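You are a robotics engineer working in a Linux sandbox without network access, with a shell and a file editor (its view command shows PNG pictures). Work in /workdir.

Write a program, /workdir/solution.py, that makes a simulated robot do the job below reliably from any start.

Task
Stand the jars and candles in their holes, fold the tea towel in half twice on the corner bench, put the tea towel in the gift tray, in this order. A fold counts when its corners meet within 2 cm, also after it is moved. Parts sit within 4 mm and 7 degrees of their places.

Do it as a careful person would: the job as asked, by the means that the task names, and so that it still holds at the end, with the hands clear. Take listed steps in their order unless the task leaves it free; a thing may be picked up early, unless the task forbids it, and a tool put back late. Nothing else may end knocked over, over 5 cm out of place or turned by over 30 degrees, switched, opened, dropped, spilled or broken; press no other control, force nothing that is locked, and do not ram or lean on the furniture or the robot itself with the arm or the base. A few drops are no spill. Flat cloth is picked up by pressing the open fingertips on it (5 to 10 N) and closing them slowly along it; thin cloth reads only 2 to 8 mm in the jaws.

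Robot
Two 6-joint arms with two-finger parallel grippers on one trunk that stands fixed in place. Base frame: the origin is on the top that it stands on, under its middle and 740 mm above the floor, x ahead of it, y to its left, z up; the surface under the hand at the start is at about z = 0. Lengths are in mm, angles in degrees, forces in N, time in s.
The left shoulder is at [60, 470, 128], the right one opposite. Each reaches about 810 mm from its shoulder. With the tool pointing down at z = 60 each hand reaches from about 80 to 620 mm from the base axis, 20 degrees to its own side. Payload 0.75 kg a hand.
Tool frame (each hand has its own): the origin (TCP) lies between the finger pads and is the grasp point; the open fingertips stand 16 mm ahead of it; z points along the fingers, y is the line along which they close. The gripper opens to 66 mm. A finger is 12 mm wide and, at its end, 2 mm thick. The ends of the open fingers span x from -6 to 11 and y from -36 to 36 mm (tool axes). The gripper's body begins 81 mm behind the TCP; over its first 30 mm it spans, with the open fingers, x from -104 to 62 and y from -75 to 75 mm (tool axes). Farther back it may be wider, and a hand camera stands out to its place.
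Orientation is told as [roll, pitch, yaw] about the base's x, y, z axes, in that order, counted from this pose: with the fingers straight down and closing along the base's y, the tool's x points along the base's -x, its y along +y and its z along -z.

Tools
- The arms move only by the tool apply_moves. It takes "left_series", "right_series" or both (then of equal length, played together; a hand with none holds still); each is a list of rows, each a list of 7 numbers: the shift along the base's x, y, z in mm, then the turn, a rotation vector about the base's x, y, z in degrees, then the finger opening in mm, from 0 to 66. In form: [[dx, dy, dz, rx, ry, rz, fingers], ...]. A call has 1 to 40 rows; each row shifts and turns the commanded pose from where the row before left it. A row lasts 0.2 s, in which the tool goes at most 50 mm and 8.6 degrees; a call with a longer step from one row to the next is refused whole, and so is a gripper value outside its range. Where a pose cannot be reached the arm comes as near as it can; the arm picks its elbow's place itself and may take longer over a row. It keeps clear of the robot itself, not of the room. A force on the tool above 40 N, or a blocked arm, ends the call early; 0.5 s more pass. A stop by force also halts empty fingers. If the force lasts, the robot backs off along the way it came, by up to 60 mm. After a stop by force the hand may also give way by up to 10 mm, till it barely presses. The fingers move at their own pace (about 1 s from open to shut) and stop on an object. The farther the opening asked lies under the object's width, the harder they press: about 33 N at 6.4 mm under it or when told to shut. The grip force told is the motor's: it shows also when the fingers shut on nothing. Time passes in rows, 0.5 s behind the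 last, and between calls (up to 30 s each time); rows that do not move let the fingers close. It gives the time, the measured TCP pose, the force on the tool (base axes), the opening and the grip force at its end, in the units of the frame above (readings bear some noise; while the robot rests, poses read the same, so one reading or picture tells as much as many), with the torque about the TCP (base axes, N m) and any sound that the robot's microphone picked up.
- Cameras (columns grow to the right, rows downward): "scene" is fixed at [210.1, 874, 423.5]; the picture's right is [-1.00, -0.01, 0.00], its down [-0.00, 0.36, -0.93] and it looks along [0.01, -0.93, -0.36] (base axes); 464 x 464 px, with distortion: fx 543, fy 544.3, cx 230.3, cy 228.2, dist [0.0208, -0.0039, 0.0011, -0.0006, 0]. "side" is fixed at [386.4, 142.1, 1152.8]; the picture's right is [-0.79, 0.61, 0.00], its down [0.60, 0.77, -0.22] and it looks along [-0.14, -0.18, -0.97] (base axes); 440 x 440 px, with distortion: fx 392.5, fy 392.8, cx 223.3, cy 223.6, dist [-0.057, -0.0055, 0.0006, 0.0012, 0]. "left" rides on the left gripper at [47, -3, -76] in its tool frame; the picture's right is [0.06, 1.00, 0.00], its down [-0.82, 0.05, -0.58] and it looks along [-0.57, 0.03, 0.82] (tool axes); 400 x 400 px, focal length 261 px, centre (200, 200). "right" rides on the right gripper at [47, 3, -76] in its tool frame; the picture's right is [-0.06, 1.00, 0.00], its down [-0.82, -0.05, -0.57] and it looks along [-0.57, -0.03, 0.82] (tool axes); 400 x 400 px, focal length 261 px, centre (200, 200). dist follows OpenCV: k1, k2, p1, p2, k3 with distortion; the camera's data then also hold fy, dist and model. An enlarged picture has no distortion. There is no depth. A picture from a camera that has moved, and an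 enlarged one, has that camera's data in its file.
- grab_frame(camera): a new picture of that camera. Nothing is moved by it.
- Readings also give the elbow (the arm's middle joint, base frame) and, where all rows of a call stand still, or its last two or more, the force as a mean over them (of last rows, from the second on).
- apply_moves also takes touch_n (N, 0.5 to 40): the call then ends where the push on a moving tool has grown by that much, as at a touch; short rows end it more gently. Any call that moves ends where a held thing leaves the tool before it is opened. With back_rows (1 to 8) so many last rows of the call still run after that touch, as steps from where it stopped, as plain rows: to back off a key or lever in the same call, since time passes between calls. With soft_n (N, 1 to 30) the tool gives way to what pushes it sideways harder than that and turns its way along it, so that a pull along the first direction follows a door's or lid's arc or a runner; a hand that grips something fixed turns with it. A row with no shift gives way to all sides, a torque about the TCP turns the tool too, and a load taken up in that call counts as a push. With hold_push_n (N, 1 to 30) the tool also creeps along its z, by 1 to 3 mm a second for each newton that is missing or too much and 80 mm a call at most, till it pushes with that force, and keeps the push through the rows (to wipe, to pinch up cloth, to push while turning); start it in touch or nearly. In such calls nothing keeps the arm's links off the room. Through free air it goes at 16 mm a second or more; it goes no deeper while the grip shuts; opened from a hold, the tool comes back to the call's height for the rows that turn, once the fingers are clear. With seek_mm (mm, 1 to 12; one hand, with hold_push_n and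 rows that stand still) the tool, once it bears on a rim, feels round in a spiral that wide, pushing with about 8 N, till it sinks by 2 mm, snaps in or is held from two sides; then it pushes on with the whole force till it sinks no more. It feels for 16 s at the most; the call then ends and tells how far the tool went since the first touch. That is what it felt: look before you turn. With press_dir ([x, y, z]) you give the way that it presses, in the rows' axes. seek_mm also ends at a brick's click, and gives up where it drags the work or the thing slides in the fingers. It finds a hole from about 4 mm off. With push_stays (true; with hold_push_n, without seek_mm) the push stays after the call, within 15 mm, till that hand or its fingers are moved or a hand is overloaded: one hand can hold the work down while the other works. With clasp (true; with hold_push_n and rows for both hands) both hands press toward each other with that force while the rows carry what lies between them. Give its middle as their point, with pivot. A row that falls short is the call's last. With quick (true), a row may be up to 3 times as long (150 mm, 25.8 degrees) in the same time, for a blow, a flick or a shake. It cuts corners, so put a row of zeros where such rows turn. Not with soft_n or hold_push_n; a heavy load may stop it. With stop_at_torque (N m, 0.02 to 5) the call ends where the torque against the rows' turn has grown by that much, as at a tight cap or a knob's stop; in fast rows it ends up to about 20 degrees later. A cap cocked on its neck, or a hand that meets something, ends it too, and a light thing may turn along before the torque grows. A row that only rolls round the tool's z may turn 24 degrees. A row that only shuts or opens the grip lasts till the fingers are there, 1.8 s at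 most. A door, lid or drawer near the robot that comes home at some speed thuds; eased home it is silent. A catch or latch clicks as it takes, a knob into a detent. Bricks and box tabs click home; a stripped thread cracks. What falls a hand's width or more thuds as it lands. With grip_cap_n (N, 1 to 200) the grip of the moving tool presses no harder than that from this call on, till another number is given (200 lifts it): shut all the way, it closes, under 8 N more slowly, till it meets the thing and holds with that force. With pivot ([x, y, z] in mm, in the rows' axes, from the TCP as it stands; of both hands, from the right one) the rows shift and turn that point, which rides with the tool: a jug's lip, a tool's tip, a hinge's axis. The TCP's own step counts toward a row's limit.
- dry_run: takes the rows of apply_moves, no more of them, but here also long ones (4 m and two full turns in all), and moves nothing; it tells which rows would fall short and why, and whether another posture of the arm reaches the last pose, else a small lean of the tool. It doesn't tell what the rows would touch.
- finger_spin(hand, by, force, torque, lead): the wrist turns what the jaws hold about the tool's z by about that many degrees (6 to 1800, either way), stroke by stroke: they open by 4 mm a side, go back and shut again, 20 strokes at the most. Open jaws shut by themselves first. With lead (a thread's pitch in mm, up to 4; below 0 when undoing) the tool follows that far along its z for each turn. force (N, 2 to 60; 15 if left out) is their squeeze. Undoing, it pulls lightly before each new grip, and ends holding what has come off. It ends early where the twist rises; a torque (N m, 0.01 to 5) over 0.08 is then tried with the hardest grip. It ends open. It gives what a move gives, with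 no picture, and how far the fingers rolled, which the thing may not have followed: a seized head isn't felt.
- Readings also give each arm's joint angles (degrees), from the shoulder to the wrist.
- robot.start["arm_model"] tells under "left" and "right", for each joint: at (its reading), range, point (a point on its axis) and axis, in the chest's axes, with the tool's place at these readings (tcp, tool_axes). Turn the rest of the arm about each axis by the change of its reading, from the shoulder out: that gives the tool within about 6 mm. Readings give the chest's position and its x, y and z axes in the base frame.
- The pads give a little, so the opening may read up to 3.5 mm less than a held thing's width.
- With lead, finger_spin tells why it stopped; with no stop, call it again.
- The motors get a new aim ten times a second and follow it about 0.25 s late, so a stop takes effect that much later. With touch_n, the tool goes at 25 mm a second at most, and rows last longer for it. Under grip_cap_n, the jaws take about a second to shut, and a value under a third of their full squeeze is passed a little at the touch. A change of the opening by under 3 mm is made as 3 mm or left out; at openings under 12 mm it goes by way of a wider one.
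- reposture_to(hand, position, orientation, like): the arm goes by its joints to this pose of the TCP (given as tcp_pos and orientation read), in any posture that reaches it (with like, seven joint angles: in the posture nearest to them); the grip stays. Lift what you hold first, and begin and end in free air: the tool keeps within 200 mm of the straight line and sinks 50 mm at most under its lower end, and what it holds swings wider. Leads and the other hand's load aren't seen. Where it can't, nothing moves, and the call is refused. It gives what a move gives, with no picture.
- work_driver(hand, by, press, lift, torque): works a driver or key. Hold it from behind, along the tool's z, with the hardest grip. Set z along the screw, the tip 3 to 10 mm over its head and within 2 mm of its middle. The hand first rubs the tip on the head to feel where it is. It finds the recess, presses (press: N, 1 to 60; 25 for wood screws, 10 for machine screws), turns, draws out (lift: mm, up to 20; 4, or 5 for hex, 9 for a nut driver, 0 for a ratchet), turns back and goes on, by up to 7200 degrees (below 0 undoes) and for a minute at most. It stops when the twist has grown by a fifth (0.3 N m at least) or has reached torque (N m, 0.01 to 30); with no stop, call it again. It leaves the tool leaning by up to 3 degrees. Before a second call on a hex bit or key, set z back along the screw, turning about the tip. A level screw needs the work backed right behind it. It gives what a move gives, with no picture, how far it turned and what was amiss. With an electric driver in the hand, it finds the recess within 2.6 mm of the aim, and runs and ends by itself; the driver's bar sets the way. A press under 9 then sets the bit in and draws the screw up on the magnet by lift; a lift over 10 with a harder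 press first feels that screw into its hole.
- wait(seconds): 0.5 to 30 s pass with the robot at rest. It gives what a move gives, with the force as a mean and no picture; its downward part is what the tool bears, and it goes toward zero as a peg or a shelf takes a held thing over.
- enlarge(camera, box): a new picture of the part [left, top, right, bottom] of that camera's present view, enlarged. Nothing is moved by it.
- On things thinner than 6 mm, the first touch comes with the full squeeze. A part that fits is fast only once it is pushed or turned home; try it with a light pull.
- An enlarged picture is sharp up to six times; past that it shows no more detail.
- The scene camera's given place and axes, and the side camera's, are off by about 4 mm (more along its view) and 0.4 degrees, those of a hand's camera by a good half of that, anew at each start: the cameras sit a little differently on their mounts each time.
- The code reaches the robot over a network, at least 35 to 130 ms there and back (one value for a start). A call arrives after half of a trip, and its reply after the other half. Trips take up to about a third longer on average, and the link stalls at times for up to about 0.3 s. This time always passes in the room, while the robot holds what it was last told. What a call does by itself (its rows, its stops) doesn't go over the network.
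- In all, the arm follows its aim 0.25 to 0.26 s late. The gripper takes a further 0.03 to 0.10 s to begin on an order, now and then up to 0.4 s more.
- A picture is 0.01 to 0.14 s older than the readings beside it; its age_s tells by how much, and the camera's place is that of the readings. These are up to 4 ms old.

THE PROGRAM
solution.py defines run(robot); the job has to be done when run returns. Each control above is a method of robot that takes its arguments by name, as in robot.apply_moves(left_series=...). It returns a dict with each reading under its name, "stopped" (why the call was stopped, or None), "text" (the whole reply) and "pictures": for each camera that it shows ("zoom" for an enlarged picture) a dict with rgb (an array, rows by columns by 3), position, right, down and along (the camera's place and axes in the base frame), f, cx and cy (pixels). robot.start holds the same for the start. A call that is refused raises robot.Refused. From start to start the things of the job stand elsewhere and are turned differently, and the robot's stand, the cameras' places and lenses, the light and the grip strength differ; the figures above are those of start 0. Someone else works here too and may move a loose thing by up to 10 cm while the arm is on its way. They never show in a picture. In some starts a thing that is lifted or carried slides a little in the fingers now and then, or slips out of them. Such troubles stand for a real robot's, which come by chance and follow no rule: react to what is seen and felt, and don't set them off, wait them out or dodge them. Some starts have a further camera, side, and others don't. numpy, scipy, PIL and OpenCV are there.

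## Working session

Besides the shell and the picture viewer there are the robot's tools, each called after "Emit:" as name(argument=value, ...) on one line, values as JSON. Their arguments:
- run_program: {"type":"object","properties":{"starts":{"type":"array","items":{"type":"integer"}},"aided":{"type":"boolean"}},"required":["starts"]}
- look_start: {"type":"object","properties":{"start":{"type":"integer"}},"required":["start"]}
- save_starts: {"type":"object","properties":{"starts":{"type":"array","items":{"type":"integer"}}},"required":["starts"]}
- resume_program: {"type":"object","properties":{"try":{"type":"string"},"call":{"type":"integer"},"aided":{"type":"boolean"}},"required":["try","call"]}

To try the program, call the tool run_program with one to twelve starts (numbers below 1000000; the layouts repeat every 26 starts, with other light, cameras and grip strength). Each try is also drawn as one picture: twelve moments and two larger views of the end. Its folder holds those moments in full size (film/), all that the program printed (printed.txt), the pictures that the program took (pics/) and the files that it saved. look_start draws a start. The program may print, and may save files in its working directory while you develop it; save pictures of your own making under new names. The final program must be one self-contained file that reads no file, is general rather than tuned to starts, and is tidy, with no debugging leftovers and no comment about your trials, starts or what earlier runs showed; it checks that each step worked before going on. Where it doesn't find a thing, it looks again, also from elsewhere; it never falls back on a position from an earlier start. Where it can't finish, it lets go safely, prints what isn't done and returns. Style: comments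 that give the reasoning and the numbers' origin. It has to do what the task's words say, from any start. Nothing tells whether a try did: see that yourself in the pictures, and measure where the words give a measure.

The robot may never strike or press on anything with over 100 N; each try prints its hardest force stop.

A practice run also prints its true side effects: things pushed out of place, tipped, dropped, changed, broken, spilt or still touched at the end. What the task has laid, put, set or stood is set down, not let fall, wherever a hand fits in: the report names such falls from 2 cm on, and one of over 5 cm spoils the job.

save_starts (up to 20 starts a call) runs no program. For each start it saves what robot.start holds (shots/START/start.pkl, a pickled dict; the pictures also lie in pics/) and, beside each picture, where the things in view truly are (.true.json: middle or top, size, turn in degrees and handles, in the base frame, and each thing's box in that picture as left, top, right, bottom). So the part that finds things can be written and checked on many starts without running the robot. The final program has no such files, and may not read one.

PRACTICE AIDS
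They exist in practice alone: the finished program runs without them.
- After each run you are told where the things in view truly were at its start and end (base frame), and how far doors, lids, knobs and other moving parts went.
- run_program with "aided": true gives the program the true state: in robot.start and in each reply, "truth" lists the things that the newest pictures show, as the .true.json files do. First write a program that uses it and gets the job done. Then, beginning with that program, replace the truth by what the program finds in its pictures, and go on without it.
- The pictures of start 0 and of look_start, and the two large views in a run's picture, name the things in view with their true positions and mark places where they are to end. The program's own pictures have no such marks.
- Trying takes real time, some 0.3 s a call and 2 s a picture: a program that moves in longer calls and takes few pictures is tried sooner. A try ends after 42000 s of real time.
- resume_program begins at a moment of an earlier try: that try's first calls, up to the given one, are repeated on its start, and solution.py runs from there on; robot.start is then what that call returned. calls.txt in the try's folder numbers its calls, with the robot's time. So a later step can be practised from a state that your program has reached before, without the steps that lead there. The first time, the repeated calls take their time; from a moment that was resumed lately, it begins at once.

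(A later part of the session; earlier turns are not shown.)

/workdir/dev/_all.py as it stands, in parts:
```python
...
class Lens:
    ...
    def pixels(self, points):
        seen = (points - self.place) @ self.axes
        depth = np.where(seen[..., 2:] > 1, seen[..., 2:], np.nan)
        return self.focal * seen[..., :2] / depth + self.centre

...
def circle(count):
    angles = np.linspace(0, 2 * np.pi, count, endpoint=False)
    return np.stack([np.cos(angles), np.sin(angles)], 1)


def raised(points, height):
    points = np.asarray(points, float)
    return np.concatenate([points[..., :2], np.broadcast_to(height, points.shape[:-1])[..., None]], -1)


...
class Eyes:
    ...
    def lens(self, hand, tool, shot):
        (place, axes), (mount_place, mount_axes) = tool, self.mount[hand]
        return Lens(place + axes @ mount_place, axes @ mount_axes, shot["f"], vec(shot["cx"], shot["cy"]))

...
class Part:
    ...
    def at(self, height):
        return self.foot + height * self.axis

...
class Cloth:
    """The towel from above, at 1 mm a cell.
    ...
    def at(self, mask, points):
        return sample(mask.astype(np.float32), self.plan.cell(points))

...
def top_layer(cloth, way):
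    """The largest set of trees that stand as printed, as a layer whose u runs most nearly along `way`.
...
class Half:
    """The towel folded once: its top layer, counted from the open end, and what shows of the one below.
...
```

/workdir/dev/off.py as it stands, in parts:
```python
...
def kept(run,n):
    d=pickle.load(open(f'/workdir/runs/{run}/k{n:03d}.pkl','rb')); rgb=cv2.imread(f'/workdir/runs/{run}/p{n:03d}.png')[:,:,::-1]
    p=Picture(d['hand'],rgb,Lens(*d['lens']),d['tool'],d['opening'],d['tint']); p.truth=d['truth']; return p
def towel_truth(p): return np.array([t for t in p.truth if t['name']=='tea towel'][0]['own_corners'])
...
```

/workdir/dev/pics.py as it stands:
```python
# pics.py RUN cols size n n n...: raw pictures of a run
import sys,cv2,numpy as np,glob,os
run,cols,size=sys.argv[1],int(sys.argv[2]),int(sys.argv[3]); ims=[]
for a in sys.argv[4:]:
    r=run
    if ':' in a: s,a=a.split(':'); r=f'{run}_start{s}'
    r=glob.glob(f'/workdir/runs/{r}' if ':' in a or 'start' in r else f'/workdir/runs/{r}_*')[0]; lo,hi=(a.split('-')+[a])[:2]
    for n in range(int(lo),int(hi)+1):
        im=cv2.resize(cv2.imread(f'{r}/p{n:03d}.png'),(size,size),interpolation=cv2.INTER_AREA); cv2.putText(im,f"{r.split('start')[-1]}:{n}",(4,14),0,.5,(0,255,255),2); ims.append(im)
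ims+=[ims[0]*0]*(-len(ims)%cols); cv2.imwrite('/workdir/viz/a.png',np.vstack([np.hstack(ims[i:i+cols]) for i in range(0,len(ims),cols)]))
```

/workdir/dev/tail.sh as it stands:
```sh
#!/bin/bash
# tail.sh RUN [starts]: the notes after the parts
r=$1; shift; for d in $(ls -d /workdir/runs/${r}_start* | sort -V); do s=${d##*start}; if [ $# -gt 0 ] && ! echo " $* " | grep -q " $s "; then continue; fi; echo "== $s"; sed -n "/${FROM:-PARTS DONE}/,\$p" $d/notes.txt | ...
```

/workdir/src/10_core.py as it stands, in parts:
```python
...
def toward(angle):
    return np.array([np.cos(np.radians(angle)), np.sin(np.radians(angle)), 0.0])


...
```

Emit:
resume_program(try="090_start7", call=27, aided=true)

```text
start 7: the program crashed; ended at 65 s after 2 calls; force stops 0; side effects: none; picture: runs/091_start7/film.png
truly, at the start (base frame, mm): gift tray middle [410.0, -368.0, 12.0], turned -85.0 degrees; jam jar middle [321.0, 388.0, 33.0], turned -86.0 degrees; jam jar middle [395.0, 393.0, 33.0], turned -86.0 degrees; jam jar middle [456.0, 390.0, 33.0], turned 130.0 degrees; beeswax candle middle [326.0, 320.0, 41.0], turned -86.0 degrees; beeswax candle middle [392.0, 311.0, 41.0], turned -76.0 degrees; beeswax candle middle [473.0, 330.0, 41.0], turned -86.0 degrees; tea towel middle [447.0, 113.0, 21.0], its own corners [[483.0, 220.0, 1.0], [398.0, 104.0, 1.0], [431.0, -8.0, 1.0], [537.0, 188.0, 2.0]], 19% lying open; corner bench top [350.0, 28.0, 0.0], turned -90.0 degrees; gift tray top [353.0, -373.0, 6.0], turned -85.0 degrees; plywood goods board middle [397.0, 361.0, 5.0], turned -86.0 degrees; green t-shirt middle [428.0, 560.0, 35.0], its own corners (two of the hem, then the upper outer ends) [[331.0, 539.0, 2.0], [421.0, 525.0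, 1.0], [500.0, 489.0, 1.0], [394.0, 658.0, 1.0]], the middle of its top edge [526.0, 599.0, 8.0], 22% lying open
truly, at the end (base frame, mm): gift tray middle [410.0, -368.0, 12.0], turned -85.0 degrees; jam jar middle [321.0, 388.0, 33.0], turned -86.0 degrees; jam jar middle [395.0, 393.0, 33.0], turned -86.0 degrees; jam jar middle [456.0, 390.0, 33.0], turned 130.0 degrees; beeswax candle middle [326.0, 320.0, 41.0], turned -86.0 degrees; beeswax candle middle [392.0, 311.0, 41.0], turned -76.0 degrees; beeswax candle middle [473.0, 330.0, 41.0], turned -86.0 degrees; tea towel middle [447.0, 113.0, 21.0], its own corners [[483.0, 220.0, 1.0], [398.0, 104.0, 1.0], [431.0, -8.0, 1.0], [537.0, 188.0, 2.0]], 19% lying open; corner bench top [350.0, 28.0, 0.0], turned -90.0 degrees; gift tray top [353.0, -373.0, 6.0], turned -85.0 degrees; plywood goods board middle [397.0, 361.0, 5.0], turned -86.0 degrees
Traceback (most recent call last):
  File "solution.py", line 2381, in run
    start=(half.middle,half.top.angle+90); goal=(vec(295,20,0),-90) if back else (vec(340,50,0),0)
           ^^^^^^^^^^^
AttributeError: 'NoneType' object has no attribute 'middle'
```

```bash
cd /workdir; FROM=HALF dev/tail.sh 091 | grep -v drag; python3 dev/pics.py 091 5 290 1-9
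```

```text
== 7
#2 t65 HALF [1] None (483,220,1) (398,104,1) (431,-8,1) (537,188,2) gaps [143, 222, 62, 116, 233, 162][ WARN:0@0.011] global loadsave.cpp:275 findDecoder imread_('/workdir/runs/091_start7/p002.png'): can't open/read file: check file path/integrity
Traceback (most recent call last):
  File "/workdir/dev/pics.py", line 9, in <module>
    im=cv2.resize(cv2.imread(f'{r}/p{n:03d}.png'),(size,size),interpolation=cv2.INTER_AREA); cv2.putText(im,f"{r.split('start')[-1]}:{n}",(4,14),0,.5,(0,255,255),2); ims.append(im)
cv2.error: OpenCV(4.12.0) /io/opencv/modules/imgproc/src/resize.cpp:4208: error: (-215:Assertion failed) !ssize.empty() in function 'resize'
```

View /workdir/viz/a.png

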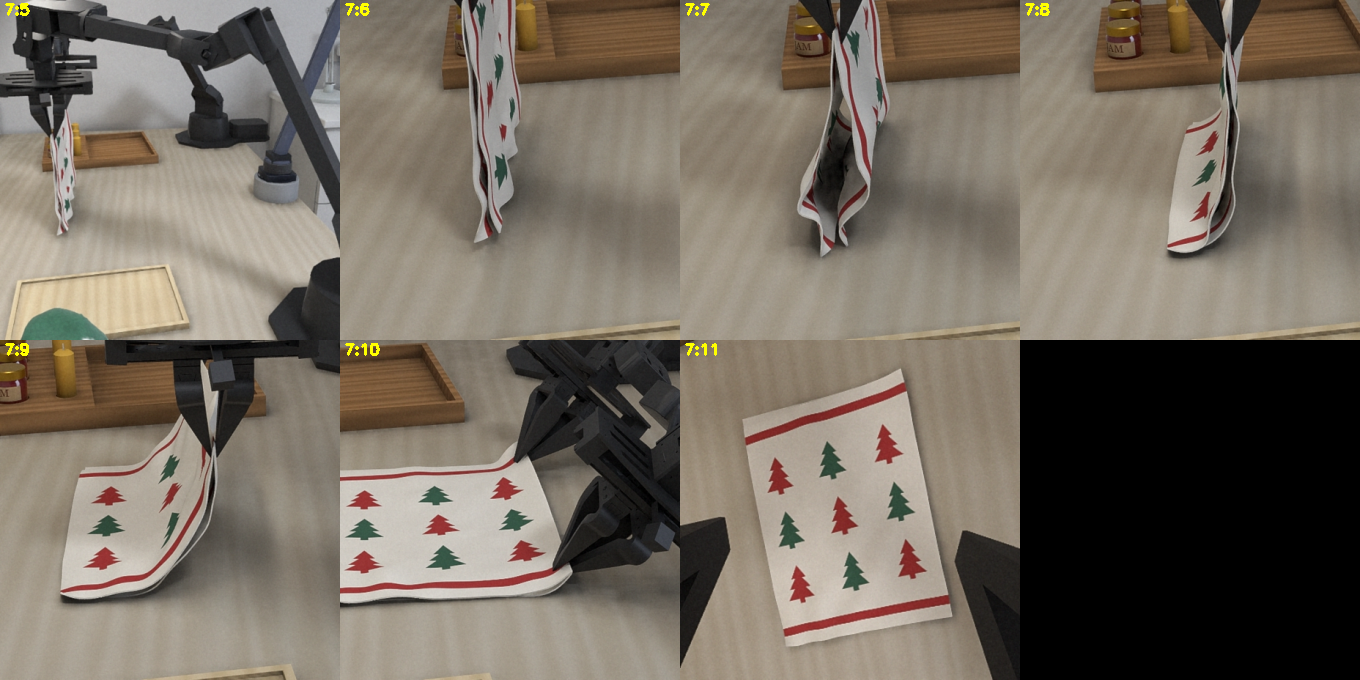

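Emit:
resume_program(try="090_start7", call=345, aided=true)

```text
start 7: the program crashed; ended at 692 s after 58 calls; force stops 0; side effects: none; picture: runs/092_start7/film.png
truly, at the start (base frame, mm): gift tray middle [410.0, -368.0, 12.0], turned -85.0 degrees; jam jar middle [321.0, 388.0, 33.0], turned -86.0 degrees; jam jar middle [395.0, 393.0, 33.0], turned -86.0 degrees; jam jar middle [456.0, 390.0, 33.0], turned 130.0 degrees; beeswax candle middle [326.0, 320.0, 41.0], turned -86.0 degrees; beeswax candle middle [392.0, 311.0, 41.0], turned -76.0 degrees; beeswax candle middle [473.0, 330.0, 41.0], turned -86.0 degrees; tea towel middle [447.0, 113.0, 21.0], its own corners [[483.0, 220.0, 1.0], [398.0, 104.0, 1.0], [431.0, -8.0, 1.0], [537.0, 188.0, 2.0]], 19% lying open; corner bench top [350.0, 28.0, 0.0], turned -90.0 degrees; gift tray top [353.0, -373.0, 6.0], turned -85.0 degrees; plywood goods board middle [397.0, 361.0, 5.0], turned -86.0 degrees; green t-shirt middle [428.0, 560.0, 35.0], its own corners (two of the hem, then the upper outer ends) [[331.0, 539.0, 2.0], [421.0, 525.0, 1.0], [500.0, 489.0, 1.0], [394.0, 658.0, 1.0]], the middle of its top edge [526.0, 599.0, 8.0], 22% lying open
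truly, at the end (base frame, mm): gift tray middle [410.0, -368.0, 12.0], turned -85.0 degrees; jam jar middle [532.0, -357.0, 33.0], turned 147.0 degrees; jam jar middle [526.0, -282.0, 33.0], turned 148.0 degrees; jam jar middle [539.0, -431.0, 33.0], turned -5.0 degrees; beeswax candle middle [479.0, -437.0, 41.0], turned 167.0 degrees; beeswax candle middle [473.0, -362.0, 41.0], turned 169.0 degrees; beeswax candle middle [465.0, -288.0, 41.0], turned 157.0 degrees; tea towel middle [337.0, 65.0, 2.0], its own corners [[197.0, 150.0, 8.0], [199.0, 150.0, 1.0], [470.0, 165.0, 2.0], [467.0, 152.0, 3.0]], 50% lying open; corner bench top [350.0, 28.0, 0.0], turned -90.0 degrees; gift tray top [354.0, -373.0, 6.0], turned -85.0 degrees; plywood goods board middle [397.0, 361.0, 5.0], turned -86.0 degrees
Traceback (most recent call last):
  File "solution.py", line 2383, in run
    t.drag({h:[m+turn_z(a)@(hd+unit(hd)*stretch/2*i/len(way))+3*UP for i,(m,a) in enumerate(way)] for h,hd in hs.items()},push)
    ~~~~~~^^^^^^^^^^^^^^^^^^^^^^^^^^^^^^^^^^^^^^^^^^^^^^^^^^^^^^^^^^^^^^^^^^^^^^^^^^^^^^^^^^^^^^^^^^^^^^^^^^^^^^^^^^^^^^^^^^^^^
  File "solution.py", line 1897, in drag
    self.touch_down({hand: path[0] for hand, path in paths.items()}, 0, push, rows=2)
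    ~~~~~~~~~~~~~~~^^^^^^^^^^^^^^^^^^^^^^^^^^^^^^^^^^^^^^^^^^^^^^^^^^^^^^^^^^^^^^^^^^
  File "solution.py", line 1869, in touch_down
    body.travel({hand: lifted(pose, 50) for hand, pose in poses.items()}, opening=opening, height=120)
    ~~~~~~~~~~~^^^^^^^^^^^^^^^^^^^^^^^^^^^^^^^^^^^^^^^^^^^^^^^^^^^^^^^^^^^^^^^^^^^^^^^^^^^^^^^^^^^^^^^
  File "solution.py", line 377, in travel
    raise Trouble("the arms are in each other's way")
<run_path>.Trouble: the arms are in each other's way
```

```bash
cd /workdir; FROM=HALF dev/tail.sh 092 | grep -v drag; python3 dev/pics.py 092 5 290 1-9
```

```text
== 7
#2 t544 HALF [1] Half(295,19,0)a179 e1/0 s9/1 c196/196 (392,156,11) (387,149,1) (388,-123,1) (388,-113,3) gaps [13, 10, 269, 272, 279, 262]
#8 t560 (-90, 55) 0 4 0
#10 t564 HALF [2] Half(334,50,0)a-93 e-2/2 s10/-2 c200/197 (208,162,5) (218,161,1) (483,132,1) (472,133,3) gaps [10, 11, 265, 266, 276, 255]
#16 t580 (-90, 55) 0 4 1
#18 t585 HALF [3] Half(283,25,0)a-178 e4/5 s8/-4 c180/182 (373,165,6) (366,161,1) (386,-111,1) (376,-105,3) gaps [9, 11, 270, 272, 276, 266]
#24 t602 (-90, 55) 12 4 0
#26 t606 HALF [4] Half(336,59,0)a-91 e3/1 s6/-2 c196/198 (209,170,4) (213,167,1) (476,157,1) (470,147,3) gaps [5, 11, 262, 263, 267, 257]
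#32 t623 (-90, 55) 12 4 1
#34 t628 HALF [5] Half(291,24,0)a-177 e7/-1 s7/-0 c186/192 (373,166,8) (368,164,1) (403,-107,2) (389,-103,3) gaps [8, 14, 269, 273, 274, 267]
#40 t645 (-105, 70) 12 3 0
#42 t649 HALF [6] Half(339,53,0)a-90 e5/0 s7/-2 c185/191 (204,156,6) (208,157,1) (475,165,2) (471,152,3) gaps [6, 13, 267, 267, 271, 263]
#48 t665 (-105, 70) 12 3 1
#50 t670 HALF [7] Half(296,22,0)a-176 e7/-0 s6/-1 c189/194 (373,165,8) (373,164,1) (414,-105,2) (401,-102,3) gaps [7, 13, 268, 272, 273, 267]
#56 t688 (-110, 0) 12 3 0
#58 t692 HALF [8] Half(336,55,0)a-90 e5/-0 s6/1 c193/195 (197,150,8) (199,150,1) (470,165,2) (467,152,3) gaps [7, 13, 270, 271, 273, 268][ WARN:0@0.039] global loadsave.cpp:275 findDecoder imread_('/workdir/runs/092_start7/p009.png'): can't open/read file: check file path/integrity
Traceback (most recent call last):
  File "/workdir/dev/pics.py", line 9, in <module>
    im=cv2.resize(cv2.imread(f'{r}/p{n:03d}.png'),(size,size),interpolation=cv2.INTER_AREA); cv2.putText(im,f"{r.split('start')[-1]}:{n}",(4,14),0,.5,(0,255,255),2); ims.append(im)
cv2.error: OpenCV(4.12.0) /io/opencv/modules/imgproc/src/resize.cpp:4208: error: (-215:Assertion failed) !ssize.empty() in function 'resize'
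```

View /workdir/viz/a.png

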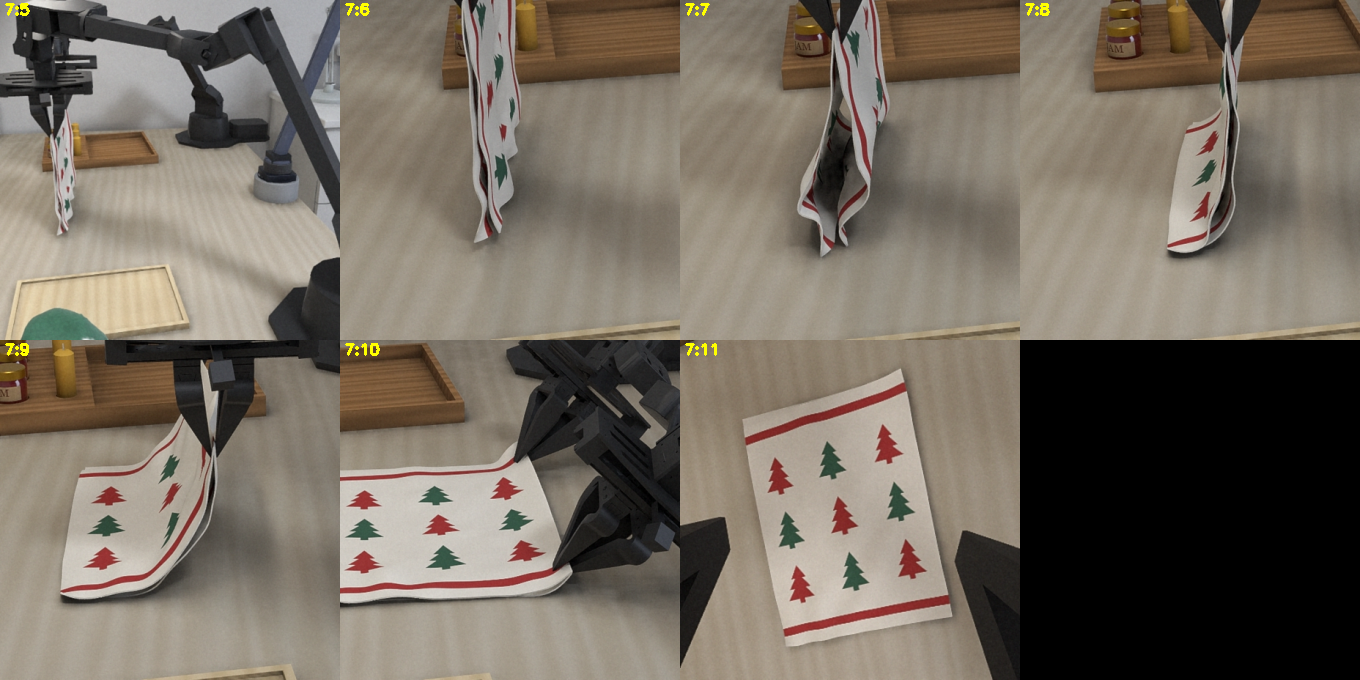

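```bash
cd /workdir; sed -i "s|^        im=cv2.resize(cv2.imread|        if not os.path.exists(f'{r}/p{n:03d}.png'): continue\n        im=cv2.resize(cv2.imread|" dev/pics.py; python3 dev/pics.py 092 4 380 1-8
```

```text
(no output)
```

View /workdir/viz/a.png

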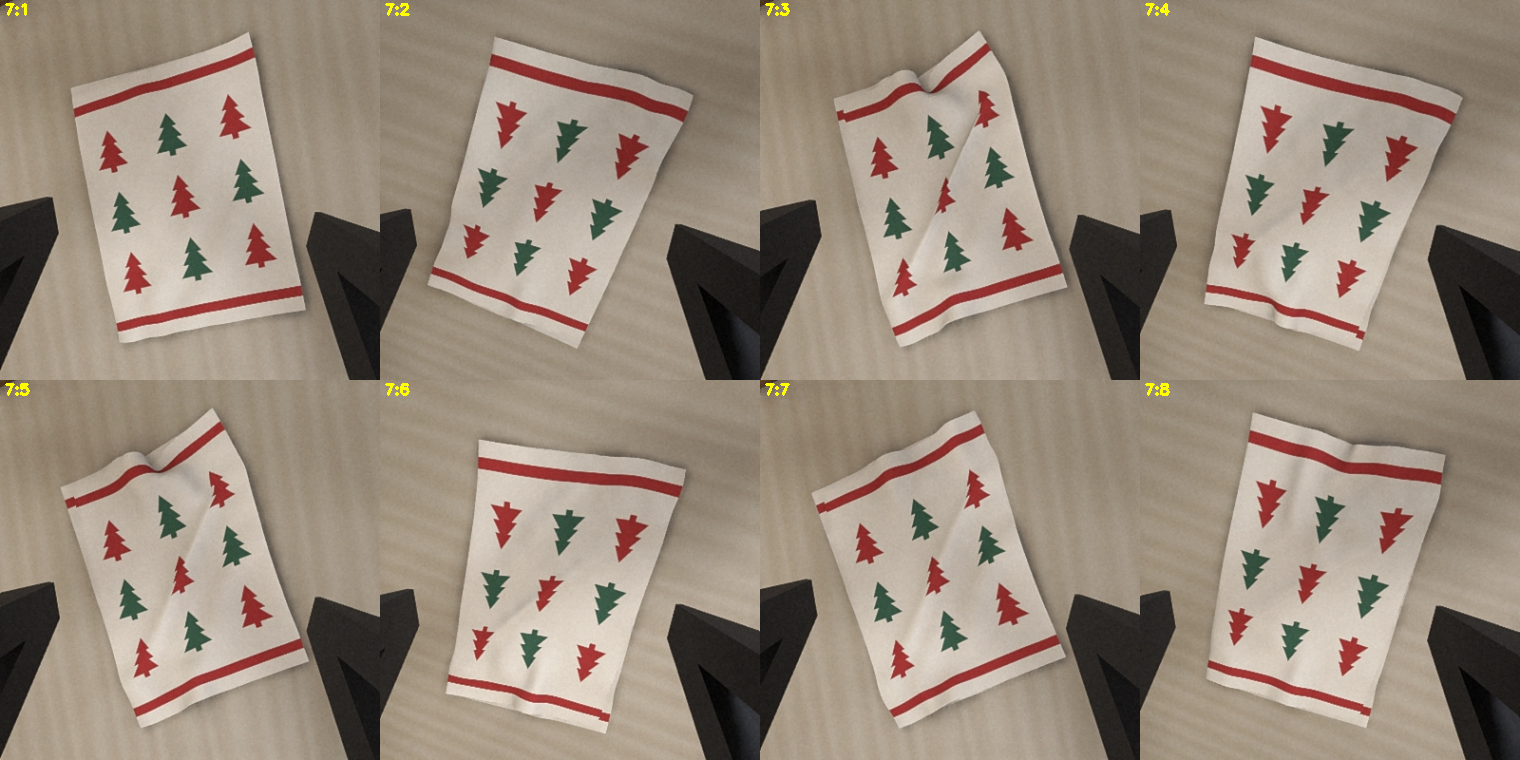

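```bash
cd /workdir/dev; cat > t67.py <<'EOF'
from looks import *
ims=[]
for r,n,a in (('092_start7',1,-90),('092_start7',5,-90),('092_start7',8,0),('089_start24',94,0),('089_start15',96,0)):
    p=kept(r,n); t=top_layer(Cloth([p],4),toward(a-90)); C=towel_truth(p); H=Half(t,p)
    im=np.clip(cv2.remap(p.rgb,*np.moveaxis(p.lens.pixels(raised(t.at(*np.meshgrid(np.arange(-40,60,1/3),np.arange(-160,160,1/3))),3)).astype(np.float32),-1,0),cv2.INTER_CUBIC)*1.6-110,0,255).astype(np.uint8)[:,:,::-1].copy()
    for v in (-135,135): cv2.drawMarker(im,(120,480+3*v),(255,0,0),0,16)
    own=(C-t.origin)@np.array([t.u,t.v]).T
    for i,o in enumerate(own): cv2.putText(im,str(i),(int(120+3*o[0])+4,int(480+3*o[1])),0,.5,(0,120,0),1); cv2.circle(im,(int(120+3*o[0]),int(480+3*o[1])),2,(0,160,0),-1)
    ims.append(im)
cv2.imwrite('/workdir/viz/a.png',np.hstack(ims))
EOF
python3 t67.py
```

```text
(no output)
```

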